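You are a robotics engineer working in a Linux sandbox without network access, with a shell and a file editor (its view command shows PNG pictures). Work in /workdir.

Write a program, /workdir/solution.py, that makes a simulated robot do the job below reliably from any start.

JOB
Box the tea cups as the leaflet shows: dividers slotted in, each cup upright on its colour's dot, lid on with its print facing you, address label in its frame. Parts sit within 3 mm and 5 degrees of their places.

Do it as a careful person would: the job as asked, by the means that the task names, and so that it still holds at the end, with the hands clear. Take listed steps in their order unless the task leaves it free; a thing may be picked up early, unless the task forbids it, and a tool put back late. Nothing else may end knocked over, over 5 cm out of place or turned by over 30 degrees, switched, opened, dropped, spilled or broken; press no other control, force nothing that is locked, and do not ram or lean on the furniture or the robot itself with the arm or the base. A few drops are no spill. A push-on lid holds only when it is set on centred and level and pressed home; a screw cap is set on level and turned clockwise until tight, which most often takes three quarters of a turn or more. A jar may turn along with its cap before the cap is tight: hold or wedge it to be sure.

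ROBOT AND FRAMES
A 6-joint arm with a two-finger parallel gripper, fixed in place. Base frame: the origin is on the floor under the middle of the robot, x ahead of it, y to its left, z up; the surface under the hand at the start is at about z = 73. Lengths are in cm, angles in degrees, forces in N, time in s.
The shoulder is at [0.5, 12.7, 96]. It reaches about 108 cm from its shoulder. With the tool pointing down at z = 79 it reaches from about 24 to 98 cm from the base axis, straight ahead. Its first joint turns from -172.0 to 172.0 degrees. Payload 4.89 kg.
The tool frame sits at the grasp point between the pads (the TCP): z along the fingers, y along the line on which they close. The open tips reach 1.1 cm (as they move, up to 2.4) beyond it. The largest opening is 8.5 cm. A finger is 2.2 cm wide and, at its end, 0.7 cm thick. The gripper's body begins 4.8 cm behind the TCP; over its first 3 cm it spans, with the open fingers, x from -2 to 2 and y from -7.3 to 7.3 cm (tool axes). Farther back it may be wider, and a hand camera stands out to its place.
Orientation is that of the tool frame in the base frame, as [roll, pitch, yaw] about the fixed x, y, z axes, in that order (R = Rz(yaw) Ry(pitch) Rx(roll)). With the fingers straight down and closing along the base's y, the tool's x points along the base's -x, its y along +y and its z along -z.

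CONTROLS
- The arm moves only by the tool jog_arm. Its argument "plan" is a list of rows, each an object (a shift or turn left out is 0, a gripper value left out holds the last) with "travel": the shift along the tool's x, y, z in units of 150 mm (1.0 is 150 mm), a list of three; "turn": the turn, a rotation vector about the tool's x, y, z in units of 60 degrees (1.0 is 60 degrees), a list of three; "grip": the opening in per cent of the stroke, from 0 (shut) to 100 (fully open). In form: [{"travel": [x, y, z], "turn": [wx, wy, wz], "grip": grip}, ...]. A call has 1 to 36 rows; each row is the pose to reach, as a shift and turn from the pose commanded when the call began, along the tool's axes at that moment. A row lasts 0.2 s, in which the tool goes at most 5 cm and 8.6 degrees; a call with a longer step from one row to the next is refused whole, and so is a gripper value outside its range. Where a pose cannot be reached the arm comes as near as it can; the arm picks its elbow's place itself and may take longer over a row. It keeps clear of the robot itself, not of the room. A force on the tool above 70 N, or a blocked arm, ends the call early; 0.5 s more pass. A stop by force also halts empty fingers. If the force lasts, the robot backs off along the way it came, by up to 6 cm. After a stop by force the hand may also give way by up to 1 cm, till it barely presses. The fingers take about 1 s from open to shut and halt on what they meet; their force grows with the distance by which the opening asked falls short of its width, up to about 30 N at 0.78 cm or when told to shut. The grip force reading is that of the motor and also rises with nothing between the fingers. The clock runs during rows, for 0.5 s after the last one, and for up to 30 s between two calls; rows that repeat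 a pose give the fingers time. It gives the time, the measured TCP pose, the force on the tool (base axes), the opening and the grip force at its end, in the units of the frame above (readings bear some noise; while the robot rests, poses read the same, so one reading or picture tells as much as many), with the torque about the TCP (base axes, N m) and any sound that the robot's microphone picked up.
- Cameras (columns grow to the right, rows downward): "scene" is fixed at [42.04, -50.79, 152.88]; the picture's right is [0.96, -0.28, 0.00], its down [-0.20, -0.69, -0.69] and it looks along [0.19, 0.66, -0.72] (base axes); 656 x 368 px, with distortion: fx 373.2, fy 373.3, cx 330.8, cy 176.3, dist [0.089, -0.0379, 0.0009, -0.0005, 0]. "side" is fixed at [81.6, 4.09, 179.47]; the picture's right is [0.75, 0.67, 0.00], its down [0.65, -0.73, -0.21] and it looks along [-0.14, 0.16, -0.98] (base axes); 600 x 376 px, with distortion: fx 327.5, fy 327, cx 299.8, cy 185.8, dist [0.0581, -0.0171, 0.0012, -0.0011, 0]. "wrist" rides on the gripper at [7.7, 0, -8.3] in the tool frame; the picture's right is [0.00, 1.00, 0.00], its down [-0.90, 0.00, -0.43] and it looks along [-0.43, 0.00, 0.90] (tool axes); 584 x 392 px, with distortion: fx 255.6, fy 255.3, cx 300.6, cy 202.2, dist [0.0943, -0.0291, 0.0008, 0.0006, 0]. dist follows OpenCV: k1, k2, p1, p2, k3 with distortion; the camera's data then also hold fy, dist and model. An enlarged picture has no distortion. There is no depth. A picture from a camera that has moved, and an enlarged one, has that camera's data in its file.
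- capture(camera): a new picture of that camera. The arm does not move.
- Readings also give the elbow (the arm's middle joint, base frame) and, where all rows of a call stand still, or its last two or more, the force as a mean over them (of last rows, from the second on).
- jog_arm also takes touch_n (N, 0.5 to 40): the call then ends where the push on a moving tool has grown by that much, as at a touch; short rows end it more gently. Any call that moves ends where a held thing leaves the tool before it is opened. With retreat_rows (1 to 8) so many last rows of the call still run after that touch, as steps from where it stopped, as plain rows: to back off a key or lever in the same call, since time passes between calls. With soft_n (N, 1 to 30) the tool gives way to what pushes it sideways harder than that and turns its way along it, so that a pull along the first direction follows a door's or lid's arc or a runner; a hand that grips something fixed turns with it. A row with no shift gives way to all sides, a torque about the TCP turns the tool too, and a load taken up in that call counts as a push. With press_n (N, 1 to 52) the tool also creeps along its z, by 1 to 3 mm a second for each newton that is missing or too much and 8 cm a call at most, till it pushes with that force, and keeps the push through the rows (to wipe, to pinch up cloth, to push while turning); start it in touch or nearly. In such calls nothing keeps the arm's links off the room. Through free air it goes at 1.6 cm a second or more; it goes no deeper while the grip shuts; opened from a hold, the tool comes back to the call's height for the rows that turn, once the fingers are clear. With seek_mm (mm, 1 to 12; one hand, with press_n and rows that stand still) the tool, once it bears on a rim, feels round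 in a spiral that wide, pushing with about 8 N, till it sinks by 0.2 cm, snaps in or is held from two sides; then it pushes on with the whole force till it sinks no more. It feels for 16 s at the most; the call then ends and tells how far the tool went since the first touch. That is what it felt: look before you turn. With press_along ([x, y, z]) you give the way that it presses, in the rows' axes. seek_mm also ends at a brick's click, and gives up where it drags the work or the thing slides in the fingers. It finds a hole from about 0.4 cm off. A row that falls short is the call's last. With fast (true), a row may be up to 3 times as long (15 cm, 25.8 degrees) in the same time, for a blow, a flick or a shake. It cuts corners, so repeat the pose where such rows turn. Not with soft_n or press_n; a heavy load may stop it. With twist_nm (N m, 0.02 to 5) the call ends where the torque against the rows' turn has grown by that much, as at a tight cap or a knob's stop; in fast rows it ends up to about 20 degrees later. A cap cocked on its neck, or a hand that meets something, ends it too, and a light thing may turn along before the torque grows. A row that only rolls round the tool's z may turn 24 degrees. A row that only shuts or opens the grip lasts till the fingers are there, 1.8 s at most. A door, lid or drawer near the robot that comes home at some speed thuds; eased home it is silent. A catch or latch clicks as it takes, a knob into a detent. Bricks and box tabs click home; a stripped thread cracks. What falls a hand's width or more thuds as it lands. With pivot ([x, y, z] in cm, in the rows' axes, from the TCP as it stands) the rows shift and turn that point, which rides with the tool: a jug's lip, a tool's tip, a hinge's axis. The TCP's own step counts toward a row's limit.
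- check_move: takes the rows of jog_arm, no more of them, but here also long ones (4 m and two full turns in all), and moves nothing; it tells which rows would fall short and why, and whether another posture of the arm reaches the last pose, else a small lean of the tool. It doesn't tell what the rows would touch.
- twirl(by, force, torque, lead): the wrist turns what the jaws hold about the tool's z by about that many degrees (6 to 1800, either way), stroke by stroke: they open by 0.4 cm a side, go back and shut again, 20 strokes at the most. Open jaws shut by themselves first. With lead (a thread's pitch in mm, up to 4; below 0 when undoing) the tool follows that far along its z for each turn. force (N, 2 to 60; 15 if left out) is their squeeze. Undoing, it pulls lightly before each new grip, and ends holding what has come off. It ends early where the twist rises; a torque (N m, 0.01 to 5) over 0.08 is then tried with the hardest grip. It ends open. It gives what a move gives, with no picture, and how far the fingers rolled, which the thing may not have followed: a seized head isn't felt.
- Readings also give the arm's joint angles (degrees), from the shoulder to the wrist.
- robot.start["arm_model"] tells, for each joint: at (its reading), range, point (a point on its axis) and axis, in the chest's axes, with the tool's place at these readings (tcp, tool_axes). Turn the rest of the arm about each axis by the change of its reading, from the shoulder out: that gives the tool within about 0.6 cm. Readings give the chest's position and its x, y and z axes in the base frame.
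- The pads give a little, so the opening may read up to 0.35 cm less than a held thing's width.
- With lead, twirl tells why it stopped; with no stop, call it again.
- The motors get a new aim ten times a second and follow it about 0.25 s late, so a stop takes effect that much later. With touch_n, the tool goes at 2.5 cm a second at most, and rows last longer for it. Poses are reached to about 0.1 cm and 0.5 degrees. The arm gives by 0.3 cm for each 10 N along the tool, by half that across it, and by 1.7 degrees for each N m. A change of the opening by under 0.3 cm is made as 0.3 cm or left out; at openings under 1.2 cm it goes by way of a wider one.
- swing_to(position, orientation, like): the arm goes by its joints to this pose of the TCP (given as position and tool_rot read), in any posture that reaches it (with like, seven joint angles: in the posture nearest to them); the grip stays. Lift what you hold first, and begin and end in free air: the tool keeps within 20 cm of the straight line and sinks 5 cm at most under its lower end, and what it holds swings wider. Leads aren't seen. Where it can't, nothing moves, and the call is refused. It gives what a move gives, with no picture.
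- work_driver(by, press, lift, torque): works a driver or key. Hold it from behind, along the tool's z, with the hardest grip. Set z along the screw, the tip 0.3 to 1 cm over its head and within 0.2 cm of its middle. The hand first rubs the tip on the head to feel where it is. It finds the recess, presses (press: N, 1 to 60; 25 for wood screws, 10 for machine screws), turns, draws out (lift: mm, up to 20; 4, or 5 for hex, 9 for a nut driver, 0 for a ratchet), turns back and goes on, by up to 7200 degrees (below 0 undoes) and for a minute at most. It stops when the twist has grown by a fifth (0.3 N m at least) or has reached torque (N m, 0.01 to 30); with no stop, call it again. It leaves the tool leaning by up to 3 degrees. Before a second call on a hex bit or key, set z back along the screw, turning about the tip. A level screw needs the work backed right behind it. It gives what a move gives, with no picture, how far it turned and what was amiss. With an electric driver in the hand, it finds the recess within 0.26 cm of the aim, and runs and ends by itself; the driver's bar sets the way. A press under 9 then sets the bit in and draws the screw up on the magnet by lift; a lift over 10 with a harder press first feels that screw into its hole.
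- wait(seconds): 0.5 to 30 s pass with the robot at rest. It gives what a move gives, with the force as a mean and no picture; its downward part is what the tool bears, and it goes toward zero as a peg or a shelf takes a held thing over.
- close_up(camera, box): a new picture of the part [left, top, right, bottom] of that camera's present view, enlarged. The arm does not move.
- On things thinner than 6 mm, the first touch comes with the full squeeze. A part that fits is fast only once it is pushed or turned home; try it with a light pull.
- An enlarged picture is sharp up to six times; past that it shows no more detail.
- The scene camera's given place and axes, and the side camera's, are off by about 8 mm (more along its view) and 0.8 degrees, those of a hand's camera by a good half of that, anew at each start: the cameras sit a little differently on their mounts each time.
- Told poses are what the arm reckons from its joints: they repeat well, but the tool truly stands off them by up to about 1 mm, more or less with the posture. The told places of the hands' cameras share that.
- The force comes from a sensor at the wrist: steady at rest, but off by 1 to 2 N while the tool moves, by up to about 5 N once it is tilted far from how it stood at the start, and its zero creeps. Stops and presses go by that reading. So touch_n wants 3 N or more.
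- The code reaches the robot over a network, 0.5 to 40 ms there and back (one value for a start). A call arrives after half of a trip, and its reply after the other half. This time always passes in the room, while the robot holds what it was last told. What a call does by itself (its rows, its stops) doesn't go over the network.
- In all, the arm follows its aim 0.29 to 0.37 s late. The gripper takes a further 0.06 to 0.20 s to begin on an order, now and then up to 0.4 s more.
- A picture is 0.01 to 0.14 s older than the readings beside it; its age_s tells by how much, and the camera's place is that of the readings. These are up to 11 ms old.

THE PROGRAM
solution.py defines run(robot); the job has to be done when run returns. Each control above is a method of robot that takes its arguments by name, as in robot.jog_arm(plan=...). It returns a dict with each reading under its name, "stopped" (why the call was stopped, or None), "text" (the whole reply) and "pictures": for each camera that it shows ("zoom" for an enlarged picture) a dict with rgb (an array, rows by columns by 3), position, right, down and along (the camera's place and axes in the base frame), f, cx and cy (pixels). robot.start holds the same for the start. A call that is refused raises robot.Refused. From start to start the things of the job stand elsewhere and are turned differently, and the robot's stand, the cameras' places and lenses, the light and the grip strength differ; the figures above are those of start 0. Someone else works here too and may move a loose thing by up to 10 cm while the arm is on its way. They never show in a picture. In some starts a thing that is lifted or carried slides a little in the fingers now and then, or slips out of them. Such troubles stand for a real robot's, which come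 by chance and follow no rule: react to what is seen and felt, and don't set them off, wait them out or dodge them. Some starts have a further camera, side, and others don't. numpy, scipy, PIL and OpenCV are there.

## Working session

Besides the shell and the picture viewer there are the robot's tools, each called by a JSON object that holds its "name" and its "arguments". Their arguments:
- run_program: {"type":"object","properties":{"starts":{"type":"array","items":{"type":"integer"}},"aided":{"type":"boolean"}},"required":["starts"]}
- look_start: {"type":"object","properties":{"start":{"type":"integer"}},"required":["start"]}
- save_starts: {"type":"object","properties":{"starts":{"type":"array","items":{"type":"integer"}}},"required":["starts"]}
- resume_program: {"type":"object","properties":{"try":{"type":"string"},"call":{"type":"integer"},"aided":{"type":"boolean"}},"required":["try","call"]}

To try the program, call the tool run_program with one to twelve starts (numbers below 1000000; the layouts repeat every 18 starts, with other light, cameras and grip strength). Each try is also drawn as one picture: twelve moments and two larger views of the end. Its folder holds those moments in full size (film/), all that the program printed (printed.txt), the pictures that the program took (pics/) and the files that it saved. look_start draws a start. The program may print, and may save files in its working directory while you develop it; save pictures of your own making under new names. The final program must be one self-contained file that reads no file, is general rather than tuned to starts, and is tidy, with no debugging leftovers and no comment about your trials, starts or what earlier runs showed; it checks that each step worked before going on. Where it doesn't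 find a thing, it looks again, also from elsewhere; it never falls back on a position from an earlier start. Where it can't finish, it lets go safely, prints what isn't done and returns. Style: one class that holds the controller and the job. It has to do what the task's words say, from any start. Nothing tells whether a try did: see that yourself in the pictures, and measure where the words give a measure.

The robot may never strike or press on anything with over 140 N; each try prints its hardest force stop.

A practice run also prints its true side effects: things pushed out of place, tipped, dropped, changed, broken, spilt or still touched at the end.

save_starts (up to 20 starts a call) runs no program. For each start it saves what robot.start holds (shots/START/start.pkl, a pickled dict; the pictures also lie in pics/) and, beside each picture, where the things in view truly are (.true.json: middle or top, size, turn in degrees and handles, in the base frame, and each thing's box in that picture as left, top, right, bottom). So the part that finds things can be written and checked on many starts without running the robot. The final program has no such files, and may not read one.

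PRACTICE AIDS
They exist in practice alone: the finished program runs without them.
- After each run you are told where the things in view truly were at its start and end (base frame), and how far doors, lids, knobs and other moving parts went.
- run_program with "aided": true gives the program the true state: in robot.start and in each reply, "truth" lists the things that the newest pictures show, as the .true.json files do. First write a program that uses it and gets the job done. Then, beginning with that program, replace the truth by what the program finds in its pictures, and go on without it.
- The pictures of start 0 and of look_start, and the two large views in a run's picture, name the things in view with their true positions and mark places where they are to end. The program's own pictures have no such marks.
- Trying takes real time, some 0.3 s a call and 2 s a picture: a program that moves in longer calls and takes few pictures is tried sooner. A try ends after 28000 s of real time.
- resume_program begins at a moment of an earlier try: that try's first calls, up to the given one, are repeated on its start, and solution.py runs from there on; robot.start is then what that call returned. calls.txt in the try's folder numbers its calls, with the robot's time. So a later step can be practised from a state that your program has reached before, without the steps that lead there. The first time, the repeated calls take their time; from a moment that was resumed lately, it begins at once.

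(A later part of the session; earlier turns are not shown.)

View /workdir/v/side0.png

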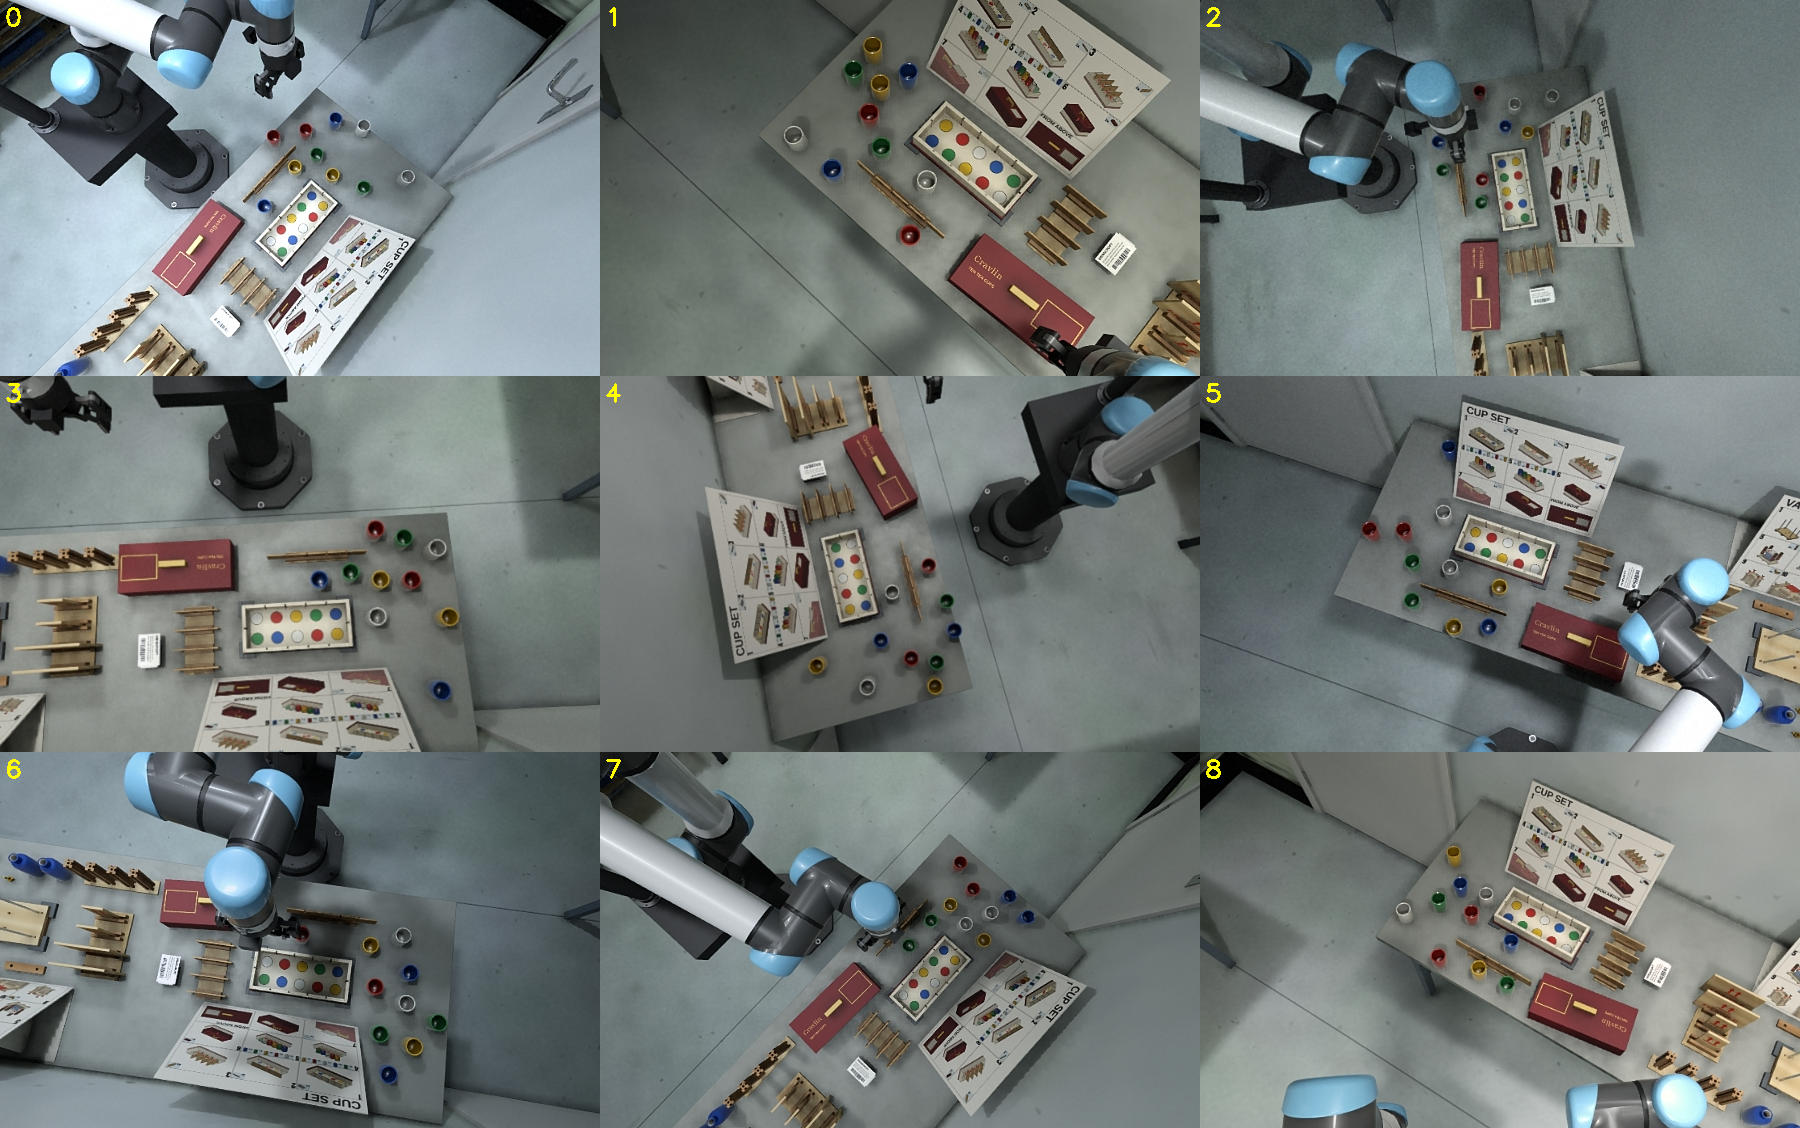

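View /workdir/v/scene1.png

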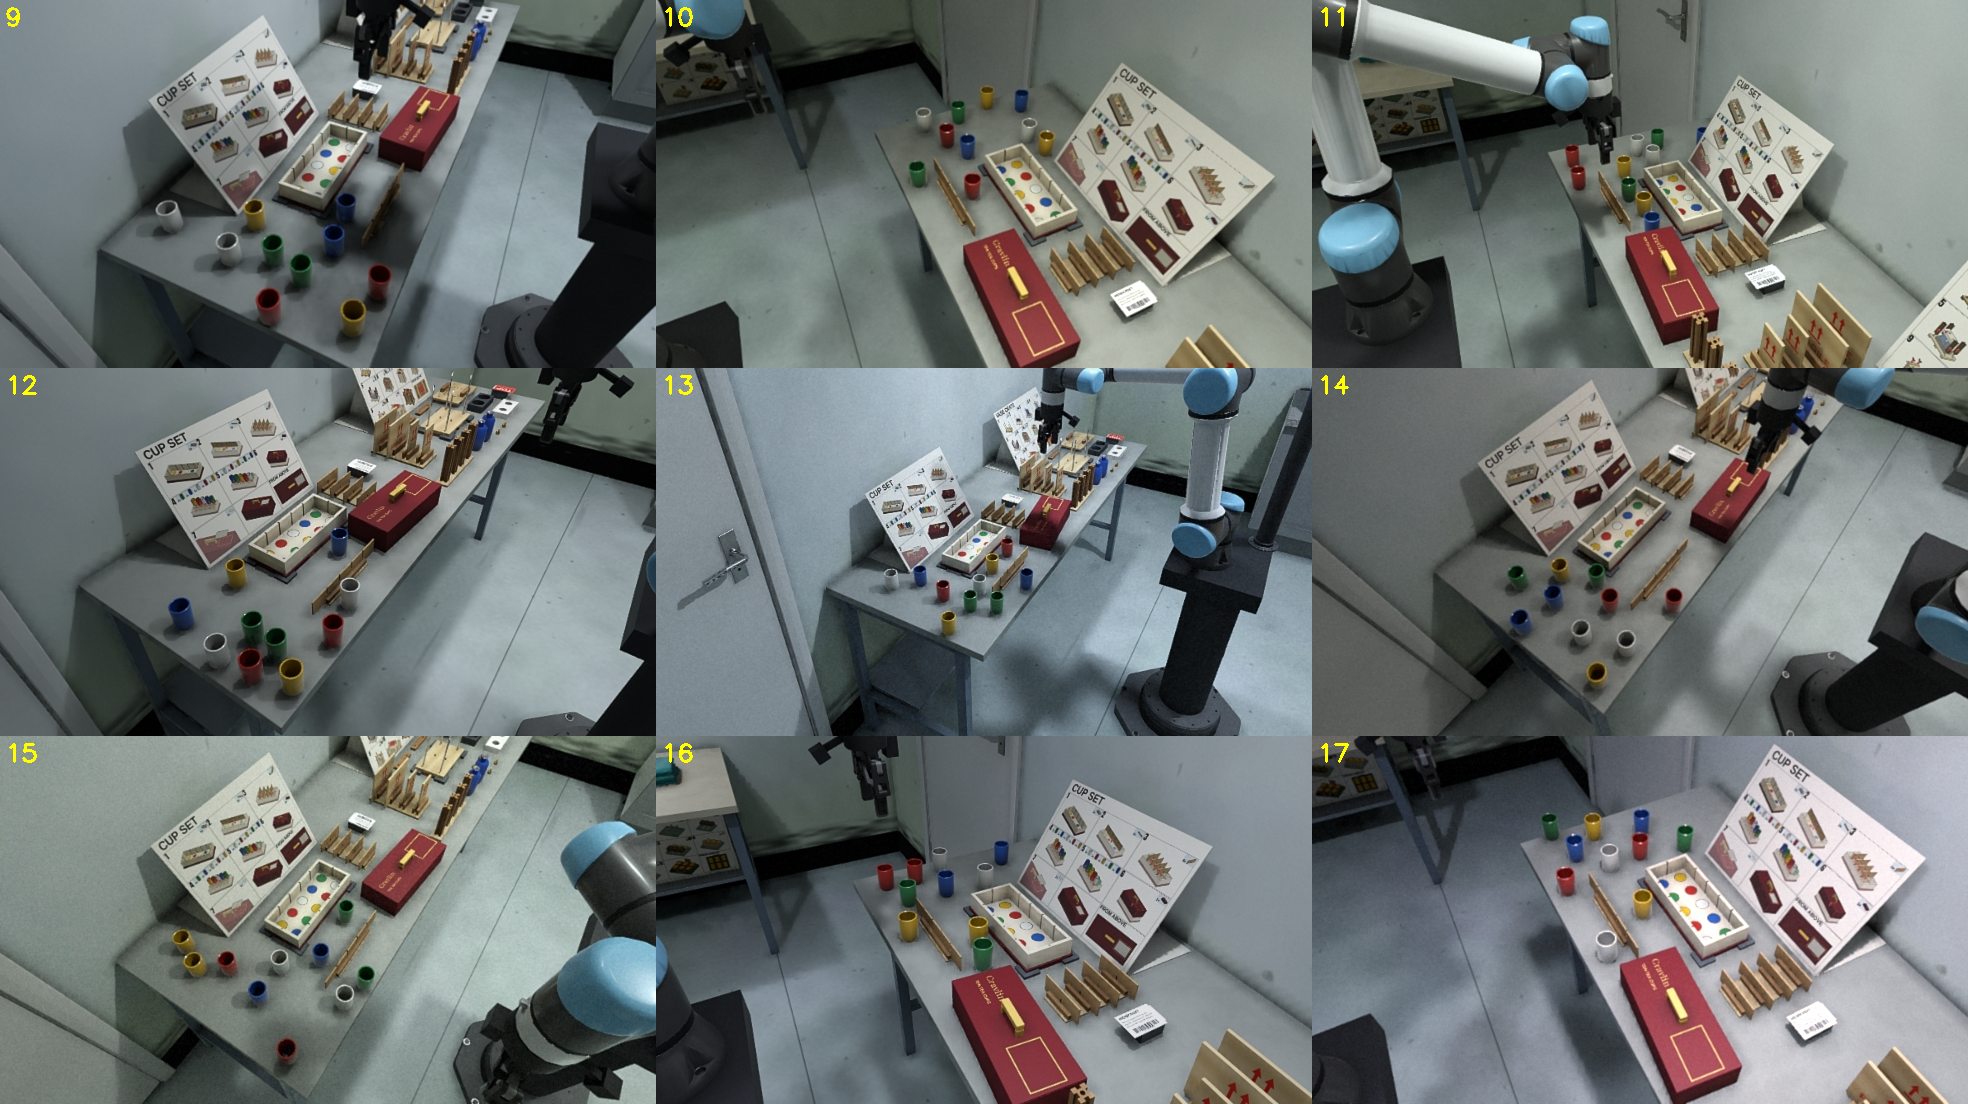

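```bash
cd /workdir; mkdir -p dev; cat > dev/base.py <<'EOF'
import numpy as np, cv2, pickle, json
from scipy.spatial.transform import Rotation as Rot
DOWN=np.diag([-1.,1.,-1.])
def down(yaw=0,pitch=0,roll=0):
    return Rot.from_euler('z',yaw,degrees=True).as_matrix()@Rot.from_euler('y',pitch,degrees=True).as_matrix()@Rot.from_euler('x',roll,degrees=True).as_matrix()@DOWN
class Arm:
    def __init__(s,robot):
        s.r=robot; s.last=robot.start
        s.p=np.array(s.last['position'],float); s.R=Rot.from_euler('xyz',s.last['tool_rot'],degrees=True).as_matrix()
        s.n=0
    def meas(s):
        return np.array(s.last['position'],float),Rot.from_euler('xyz',s.last['tool_rot'],degrees=True).as_matrix()
    def move(s,p=None,R=None,grip=None,step=4.0,hold=0,**kw):
        p=s.p if p is None else np.array(p,float); R=s.R if R is None else R
        d=s.R.T@(p-s.p); w=Rot.from_matrix(s.R.T@R).as_rotvec(degrees=True)
        n=int(max(1,np.ceil(np.linalg.norm(d)/step),np.ceil(np.linalg.norm(w)/8)))
        n=min(n,36-hold)
        rows=[dict(travel=list(d*k/n/15),turn=list(w*k/n/60)) for k in range(1,n+1)]
        rows+= [dict(rows[-1]) for _ in range(hold)]
        if grip is not None:
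            for r in rows: r['grip']=float(grip)
        s.last=s.r.jog_arm(plan=rows,**kw)
        s.p,s.R=p,R
        if s.last['stopped']: s.p,s.R=s.meas()
        print('move',np.round(p,2),'->',s.last['position'],s.last['tool_rot'],s.last['ft_force'],s.last['opening'],s.last['finger_force'],s.last['stopped'],list(s.last.get('pictures',{})))
        return s.last
    def save(s,name,pic):
        pic=dict(pic); pic['tcp']=s.last['position']; pic['rot']=s.last['tool_rot']
        pickle.dump(pic,open(name+'.pkl','wb')); cv2.imwrite(name+'.png',pic['rgb'][:,:,::-1])
    def snap(s,name,cam='wrist'):
        r=s.r.capture(camera=cam); s.save(name,r['pictures'][cam]); return r
    def zoom(s,name,box,cam='wrist'):
        r=s.r.close_up(camera=cam,box=box); s.save(name,r['pictures']['zoom']); return r
EOF
cat dev/base.py > solution.py; cat >> solution.py <<'EOF'
def run(robot):
    a=Arm(robot)
    print(a.move([60,13,112],down())['text'])
    a.move([62,13,108],down(0,-25))
    r=a.snap('leaf'); print(r['text'])
    r=a.zoom('leaf_z0',[150,60,450,300]); print(r['text'], {k:(v if k!='rgb' else v.shape) for k,v in r['pictures']['zoom'].items()})
    a.move([72,13,100],down(0,-25))
    a.snap('leaf2')
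    for i in range(3):
        for j in range(3):
            a.zoom(f'leaf2_{i}{j}',[60+j*150,10+i*95,230+j*150,125+i*95])
    a.move([72,13,92],down(0,0))
    a.snap('box')
    a.move([72,-12,92],down(0,0))
    a.snap('short')
    a.move([72,-25,92],down(0,0))
    a.snap('label')
    a.move([52,-13,95],down(0,0))
    a.snap('lid')
    a.move([50,18,92],down(0,0))
    a.snap('long')
EOF
```

```text
(no output)
```

{"name": "run_program", "arguments": {"starts": [0], "aided": true}}

```text
start 0: the program ran to its end; ended at 18 s after 25 calls; force stops 0; side effects: none; picture: runs/002_start0/film.png
truly, at the start (base frame, cm): long divider middle [55.0, 18.0, 75.5], turned -90.0 degrees; short divider middle [67.5, -12.0, 75.5], turned -90.0 degrees; short divider middle [72.0, -12.0, 75.5], turned -90.0 degrees; short divider middle [76.5, -12.0, 75.5], turned -90.0 degrees; short divider middle [81.0, -12.0, 75.5], turned -90.0 degrees; blue tea cup middle [61.6, 8.8, 76.1], turned 17.0 degrees; green tea cup middle [62.6, 32.5, 76.1], turned -168.0 degrees; yellow tea cup middle [60.2, 24.6, 76.1], turned 45.0 degrees; red tea cup middle [54.4, 36.4, 76.1], turned -79.0 degrees; white tea cup middle [67.7, 50.1, 76.1], turned 64.0 degrees; yellow tea cup middle [71.0, 30.6, 76.1], turned 104.0 degrees; red tea cup middle [48.1, 27.6, 76.1], turned -131.0 degrees; white tea cup middle [88.9, 45.8, 76.1], turned -142.0 degrees; blue tea cup middle [59.2, 45.9, 76.1], turned 154.0 degrees; green tea cup middle [80.8, 34.0, 76.1], turned -167.0 degrees; gift box lid middle [55.2, -13.0, 77.8], turned -84.0 degrees
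truly, at the end (base frame, cm): long divider middle [55.0, 18.0, 75.5], turned -90.0 degrees; short divider middle [67.5, -12.0, 75.5], turned -90.0 degrees; short divider middle [72.0, -12.0, 75.5], turned -90.0 degrees; short divider middle [76.5, -12.0, 75.5], turned -90.0 degrees; short divider middle [81.0, -12.0, 75.5], turned -90.0 degrees; blue tea cup middle [61.6, 8.8, 76.1], turned 17.0 degrees; green tea cup middle [62.6, 32.5, 76.1], turned -168.0 degrees; yellow tea cup middle [60.2, 24.6, 76.1], turned 45.0 degrees; red tea cup middle [54.4, 36.4, 76.1], turned -79.0 degrees; white tea cup middle [67.7, 50.1, 76.1], turned 64.0 degrees; yellow tea cup middle [71.0, 30.6, 76.1], turned 104.0 degrees; red tea cup middle [48.1, 27.6, 76.1], turned -131.0 degrees; white tea cup middle [88.9, 45.8, 76.1], turned -142.0 degrees; blue tea cup middle [59.2, 45.9, 76.1], turned 154.0 degrees; green tea cup middle [80.8, 34.0, 76.1], turned -167.0 degrees; gift box lid middle [55.2, -13.0, 77.8], turned -84.0 degrees
move [ 60.  13. 112.] -> [59.95, 13.06, 112.0] [-180.0, 0.0, -179.9] [1.4, 0.2, -0.7] 8.51 0.0 None []
t: 2.7
position: [59.95, 13.06, 112.0]
tool_rot: [-180.0, 0.0, -179.9]
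ft_force: [1.4, 0.2, -0.7]
moment: [-0.02, 0.18, 0.02]
opening: 8.51
finger_force: 0.0
joint angles: [-0.4, 6.3, 0.0, 86.6, 93.0, 90.0, -0.5]
elbow: [10.68, 0.71, 138.2]
joints allow a turn about the tool's z of: [170.0, -170.0]
chest position: [0.01, -0.01, 96.0]
chest axes: [[1.0, 0.0, 0.0], [0.0, 1.0, 0.0], [0.0, 0.0, 1.0]]
move [ 62.  13. 108.] -> [61.97, 13.03, 107.98] [180.0, 25.1, -179.9] [0.9, -0.7, -0.6] 8.51 0.0 None []
taken
1.66 times; it has an f, cx and cy of its own {'position': array([ 51.46,  13.01, 112.28]), 'right': array([-0.002 ,  1.    ,  0.0022]), 'down': array([ 6.358e-01, -4.000e-04,  7.719e-01]), 'along': array([ 0.7719,  0.0029, -0.6358]), 'f': 424.6, 'cx': 293.1, 'cy': 230.9, 'age_s': 0.034, 'rgb': (391, 584, 3)}
move [ 72.  13. 100.] -> [71.99, 12.94, 99.94] [-179.9, 24.9, -179.9] [2.2, -1.2, -0.8] 8.51 0.1 None []
move [72. 13. 92.] -> [71.91, 12.98, 91.98] [180.0, 0.1, -179.9] [0.7, 0.4, -0.1] 8.51 0.1 None []
move [ 72. -12.  92.] -> [72.0, -11.99, 91.97] [180.0, 0.2, -179.9] [0.7, -0.5, -0.4] 8.51 0.0 None []
move [ 72. -25.  92.] -> [71.92, -25.01, 92.03] [179.9, 0.2, -179.9] [0.9, 0.5, -0.6] 8.51 0.0 None []
move [ 52. -13.  95.] -> [52.01, -13.02, 94.99] [180.0, 0.2, -179.9] [0.9, -0.1, -0.5] 8.51 0.1 None []
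move [50. 18. 92.] -> [49.96, 17.97, 91.96] [-179.8, 0.1, -179.9] [0.5, -0.2, -0.3] 8.51 0.1 None []
```

```bash
cd /workdir/runs/002_start0; ls . pics film; cat calls.txt; python3 -c "
import cv2,numpy as np
m=np.vstack([np.hstack([cv2.resize(cv2.imread(f'leaf2_{i}{j}.png'),(584,392)) for j in range(3)]) for i in range(3)])
cv2.imwrite('/workdir/v/a.png',m)
n=['leaf2','box','short','label','lid','long']
m=np.vstack([np.hstack([cv2.imread(n[i*3+j]+'.png') for j in range(3)]) for i in range(2)])
cv2.imwrite('/workdir/v/b.png',m)
"
```

```text
.:
box.pkl
box.png
calls.txt
film
film.png
label.pkl
label.png
leaf.pkl
leaf.png
leaf2.pkl
leaf2.png
leaf2_00.pkl
leaf2_00.png
leaf2_01.pkl
leaf2_01.png
leaf2_02.pkl
leaf2_02.png
leaf2_10.pkl
leaf2_10.png
leaf2_11.pkl
leaf2_11.png
leaf2_12.pkl
leaf2_12.png
leaf2_20.pkl
leaf2_20.png
leaf2_21.pkl
leaf2_21.png
leaf2_22.pkl
leaf2_22.png
leaf_z0.pkl
leaf_z0.png
lid.pkl
lid.png
long.pkl
long.png
pics
printed.txt
short.pkl
short.png
solution.py

film:
00_0s.png
01_0s.png
02_5s.png
03_5s.png
04_5s.png
05_12s.png
06_12s.png
07_18s.png
08_18s.png
09_18s.png
10_18s.png
11_18s.png

pics:
000_scene.json
000_scene.png
000_side.json
000_side.png
000_wrist.json
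000_wrist.png
004_wrist.json
004_wrist.png
005_zoom.json
005_zoom.png
007_wrist.json
007_wrist.png
008_zoom.json
008_zoom.png
009_zoom.json
009_zoom.png
010_zoom.json
010_zoom.png
011_zoom.json
011_zoom.png
012_zoom.json
012_zoom.png
013_zoom.json
013_zoom.png
014_zoom.json
014_zoom.png
015_zoom.json
015_zoom.png
016_zoom.json
016_zoom.png
018_wrist.json
018_wrist.png
021_wrist.json
021_wrist.png
023_wrist.json
023_wrist.png
025_wrist.json
025_wrist.png
028_wrist.json
028_wrist.png
1 2.7 s jog_arm
2 5.2 s jog_arm
3 5.2 s capture
4 5.2 s close_up
5 6.7 s jog_arm
6 6.7 s capture
7 6.8 s close_up
8 6.8 s close_up
9 6.9 s close_up
10 7.0 s close_up
11 7.0 s close_up
12 7.0 s close_up
13 7.1 s close_up
14 7.2 s close_up
15 7.2 s close_up
16 8.7 s jog_arm
17 8.7 s capture
18 11.6 s jog_arm
19 11.6 s capture
20 13.1 s jog_arm
21 13.1 s capture
22 15.8 s jog_arm
23 15.8 s capture
24 18.1 s jog_arm
25 18.1 s capture
```

View /workdir/v/a.png

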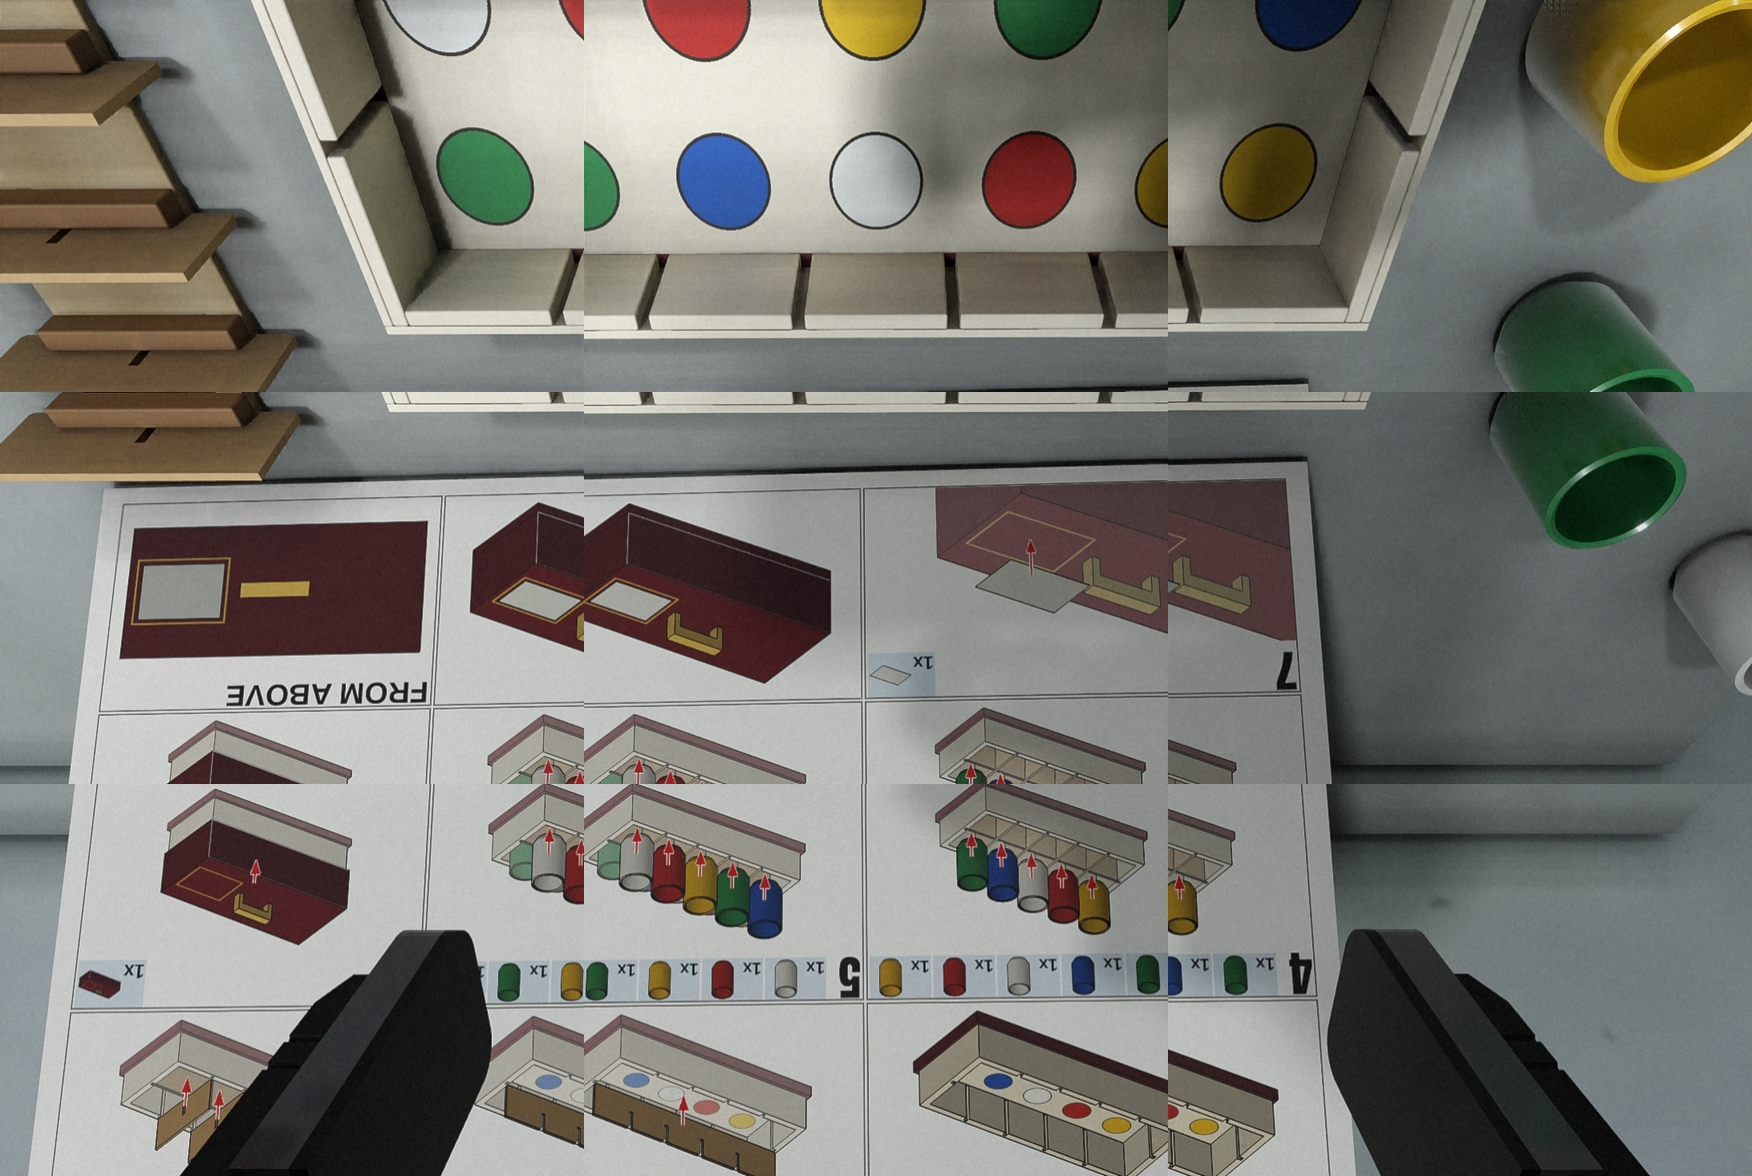

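View /workdir/v/b.png

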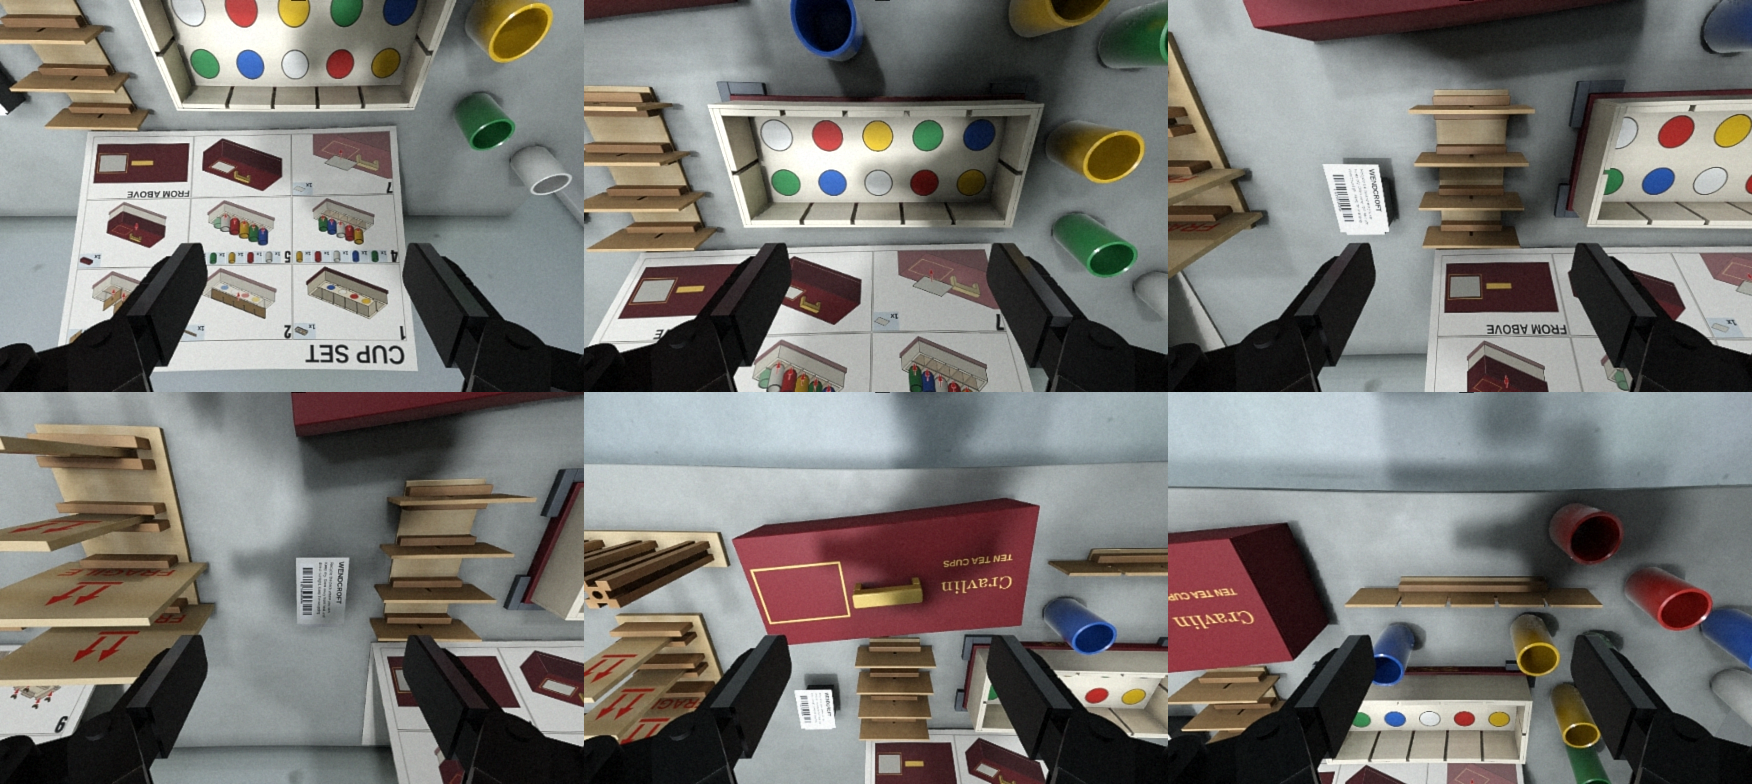

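View /workdir/runs/002_start0/film.png

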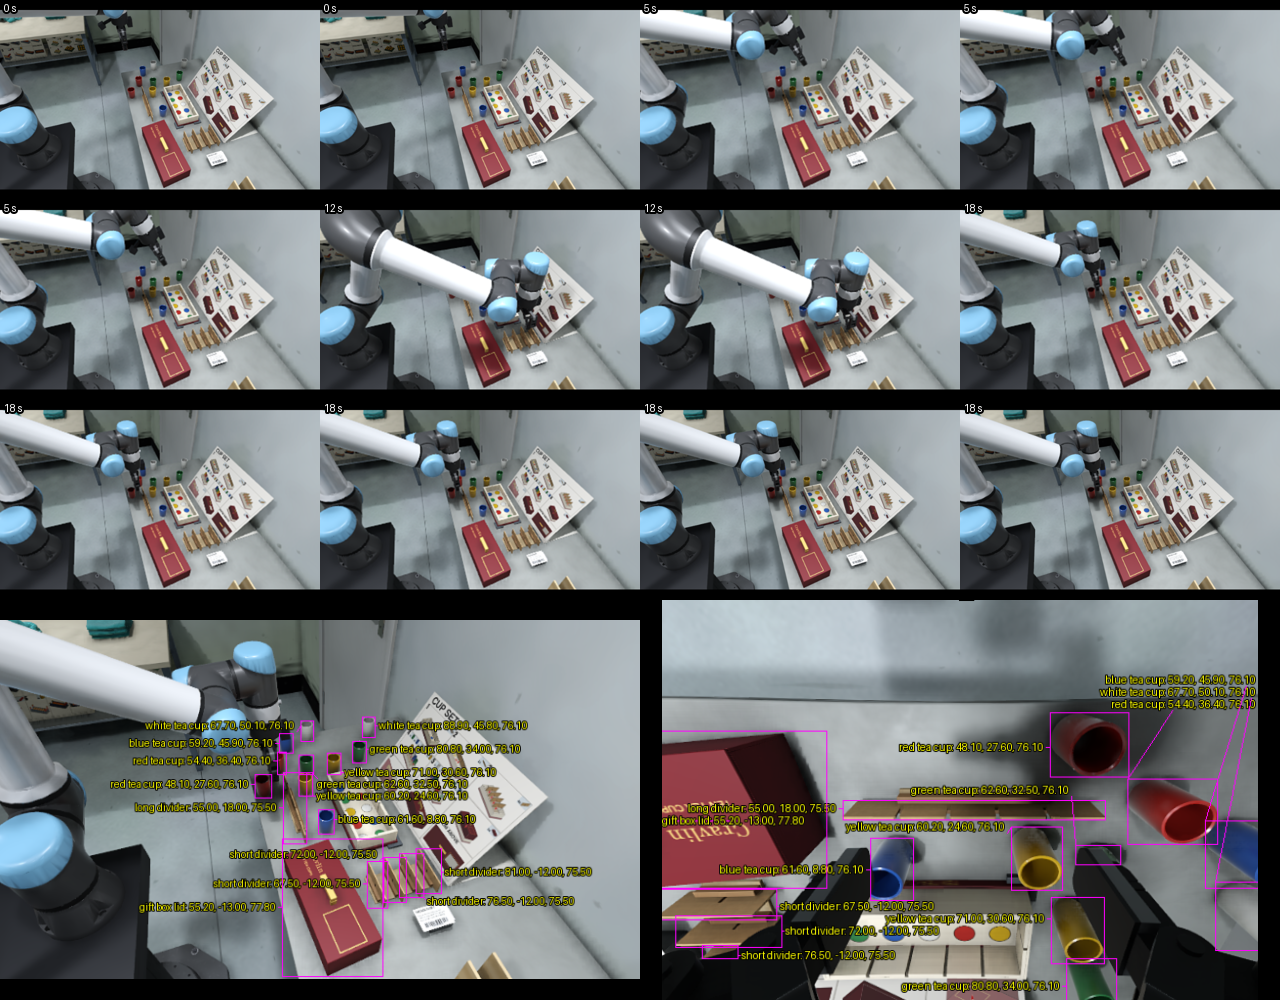

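```bash
cd /workdir; cat >> dev/base.py <<'EOF'
    def campose(s):
        p,R=s.meas()
        return p+R@np.array([7.7,0,-8.3]), R@np.array([0,1.,0]), R@np.array([-.903,0,-.429]), R@np.array([-.429,0,.903])
    def zoomat(s,name,P,half,cam='wrist'):
        if cam=='wrist':
            c,r,d,al=s.campose(); f=s.r.start['pictures']['wrist']
        else:
            f=s.r.start['pictures'][cam]; c,r,d,al=f['position'],f['right'],f['down'],f['along']
        q=np.array(P)-c; z=q@al; x,y=q@r/z,q@d/z; k=1+f['dist'][0]*(x*x+y*y)+f['dist'][1]*(x*x+y*y)**2
        u,v=f['cx']+f['f']*x*k,f['cy']+f['f']*y*k; h=half/z*f['f']
        H,W=f['rgb'].shape[:2]
        box=[int(max(0,u-h)),int(max(0,v-h*H/W)),int(min(W,u+h)),int(min(H,v+h*H/W))]
        return s.zoom(name,box,cam)
EOF
cat dev/base.py > solution.py; cat >> solution.py <<'EOF'
def run(robot):
    a=Arm(robot)
    a.move([60,13,112],down())
    a.move([78,13,102],down(0,-20))
    a.snap('leaf')
    k=0
    for x,z in [(86,77),(91,84),(96,91)]:
        for y in [20,7,-6]:
            a.zoomat(f'leaf_{k}',[x,y,z],8.5); k+=1
    a.move([72,-25,100],down(0,0))
    a.move([76,-25,86],down(0,0))
    a.snap('label0'); a.zoomat('label0z',[76,-25,76],7)
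    a.move([72,-25,100],down(0,0))
    a.move([68,-25,90],down(0,-45))
    a.snap('label1'); a.zoomat('label1z',[76,-25,76],7)
    a.zoomat('short1',[67.5,-12,76],8)
    a.zoomat('label_scene',[76,-25,76],8,'scene')
    a.zoomat('label_side',[76,-25,76],8,'side')
    a.zoomat('lid_scene',[55,-13,80],12,'scene')
    a.zoomat('short_scene',[74,-12,76],12,'scene')
    a.zoomat('box_scene',[74,13,76],14,'scene')
    a.move([68,-25,100],down(0,0))
    a.move([42,18,100],down(0,-30))
    a.move([46,18,86],down(0,-30))
    a.snap('long1'); a.zoomat('long1z',[55,12,76],8)
    a.move([46,-13,90],down(0,-30))
    a.snap('lid1'); a.zoomat('lid1z',[55,-13,81],8)
EOF
```

```text
(no output)
```

{"name": "run_program", "arguments": {"starts": [0]}}

```text
start 0: the program ran to its end; ended at 23 s after 34 calls; force stops 0; side effects: none; picture: runs/003_start0/film.png
truly, at the start (base frame, cm): long divider middle [55.0, 18.0, 75.5], turned -90.0 degrees; short divider middle [67.5, -12.0, 75.5], turned -90.0 degrees; short divider middle [72.0, -12.0, 75.5], turned -90.0 degrees; short divider middle [76.5, -12.0, 75.5], turned -90.0 degrees; short divider middle [81.0, -12.0, 75.5], turned -90.0 degrees; blue tea cup middle [61.6, 8.8, 76.1], turned 17.0 degrees; green tea cup middle [62.6, 32.5, 76.1], turned -168.0 degrees; yellow tea cup middle [60.2, 24.6, 76.1], turned 45.0 degrees; red tea cup middle [54.4, 36.4, 76.1], turned -79.0 degrees; white tea cup middle [67.7, 50.1, 76.1], turned 64.0 degrees; yellow tea cup middle [71.0, 30.6, 76.1], turned 104.0 degrees; red tea cup middle [48.1, 27.6, 76.1], turned -131.0 degrees; white tea cup middle [88.9, 45.8, 76.1], turned -142.0 degrees; blue tea cup middle [59.2, 45.9, 76.1], turned 154.0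 degrees; green tea cup middle [80.8, 34.0, 76.1], turned -167.0 degrees; gift box lid middle [55.2, -13.0, 77.8], turned -84.0 degrees
truly, at the end (base frame, cm): long divider middle [55.0, 18.0, 75.5], turned -90.0 degrees; short divider middle [67.5, -12.0, 75.5], turned -90.0 degrees; short divider middle [72.0, -12.0, 75.5], turned -90.0 degrees; short divider middle [76.5, -12.0, 75.5], turned -90.0 degrees; short divider middle [81.0, -12.0, 75.5], turned -90.0 degrees; blue tea cup middle [61.6, 8.8, 76.1], turned 17.0 degrees; green tea cup middle [62.6, 32.5, 76.1], turned -168.0 degrees; yellow tea cup middle [60.2, 24.6, 76.1], turned 45.0 degrees; red tea cup middle [54.4, 36.4, 76.1], turned -79.0 degrees; white tea cup middle [67.7, 50.1, 76.1], turned 64.0 degrees; yellow tea cup middle [71.0, 30.6, 76.1], turned 104.0 degrees; red tea cup middle [48.1, 27.6, 76.1], turned -131.0 degrees; white tea cup middle [88.9, 45.8, 76.1], turned -142.0 degrees; blue tea cup middle [59.2, 45.9, 76.1], turned 154.0 degrees; green tea cup middle [80.8, 34.0, 76.1], turned -167.0 degrees; gift box lid middle [55.2, -13.0, 77.8], turned -84.0 degrees
move [ 60.  13. 112.] -> [59.98, 12.96, 112.04] [179.9, 0.0, -179.9] [0.6, -0.1, 0.0] 8.51 0.0 None []
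move [ 78.  13. 102.] -> [77.95, 12.95, 102.07] [179.9, 20.0, -180.0] [1.4, -0.8, -0.5] 8.51 0.0 None []
move [ 72. -25. 100.] -> [71.96, -25.02, 100.07] [179.8, 0.0, -179.9] [0.9, 0.9, -0.4] 8.51 0.1 None []
move [ 76. -25.  86.] -> [75.94, -25.1, 86.02] [180.0, -0.1, -179.9] [0.4, 0.8, 0.4] 8.51 0.1 None []
move [ 72. -25. 100.] -> [71.92, -25.06, 100.0] [-180.0, 0.1, -180.0] [0.8, -0.7, -0.8] 8.51 0.0 None []
move [ 68. -25.  90.] -> [67.96, -25.07, 90.08] [-179.9, 45.0, 179.9] [3.0, -3.2, -1.8] 8.51 0.1 None []
move [ 68. -25. 100.] -> [67.93, -25.09, 100.05] [179.9, 0.0, -180.0] [0.8, 0.3, -0.7] 8.51 0.1 None []
move [ 42.  18. 100.] -> [41.94, 18.0, 100.01] [-179.9, 30.1, 179.9] [2.4, -1.4, -1.1] 8.51 0.1 None []
move [46. 18. 86.] -> [45.98, 17.9, 86.03] [179.9, 30.1, 180.0] [2.9, -1.6, -0.6] 8.51 0.0 None []
move [ 46. -13.  90.] -> [45.98, -13.08, 90.04] [179.9, 30.2, 180.0] [2.2, -1.4, -0.9] 8.51 0.0 None []
```

```bash
cd /workdir; cat > dev/mont.py <<'EOF'
import sys,cv2,numpy as np
def mont(files,out,cols=3,size=(584,392),rot=False):
    ims=[]
    for f in files:
        im=cv2.imread(f) if isinstance(f,str) else f
        if im is None: im=np.zeros((size[1],size[0],3),np.uint8)
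        if rot: im=im[::-1,::-1]
        s=min(size[0]/im.shape[1],size[1]/im.shape[0]); im=cv2.resize(im,None,fx=s,fy=s,interpolation=cv2.INTER_AREA if s<1 else cv2.INTER_CUBIC)
        c=np.zeros((size[1],size[0],3),np.uint8); c[:im.shape[0],:im.shape[1]]=im[:size[1],:size[0]]
        if isinstance(f,str): cv2.putText(c,'/'.join(f.split('/')[-2:])[:-4],(3,14),0,0.5,(0,255,255),1)
        ims.append(c)
    while len(ims)%cols: ims.append(np.zeros_like(ims[0]))
    cv2.imwrite(out,np.vstack([np.hstack(ims[i:i+cols]) for i in range(0,len(ims),cols)]))
if __name__=='__main__':
    a=sys.argv[1:]; rot='-r' in a; a=[x for x in a if x!='-r']
    cols=3; size=(584,392)
    if a[0].startswith('-c'): cols=int(a[0][2:]); a=a[1:]
    if a[0].startswith('-s'): w=int(a[0][2:]); size=(w,int(w*392/584)); a=a[1:]
    mont(a[1:],a[0],cols,size,rot)
EOF
cd runs/003_start0; python3 ../../dev/mont.py -r /workdir/v/a.png leaf_{6,7,8,3,4,5,0,1,2}.png; python3 ../../dev/mont.py /workdir/v/b.png label0z.png label1z.png label_scene.png short1.png short_scene.png box_scene.png long1z.png lid1z.png lid_scene.png
```

```text
(no output)
```

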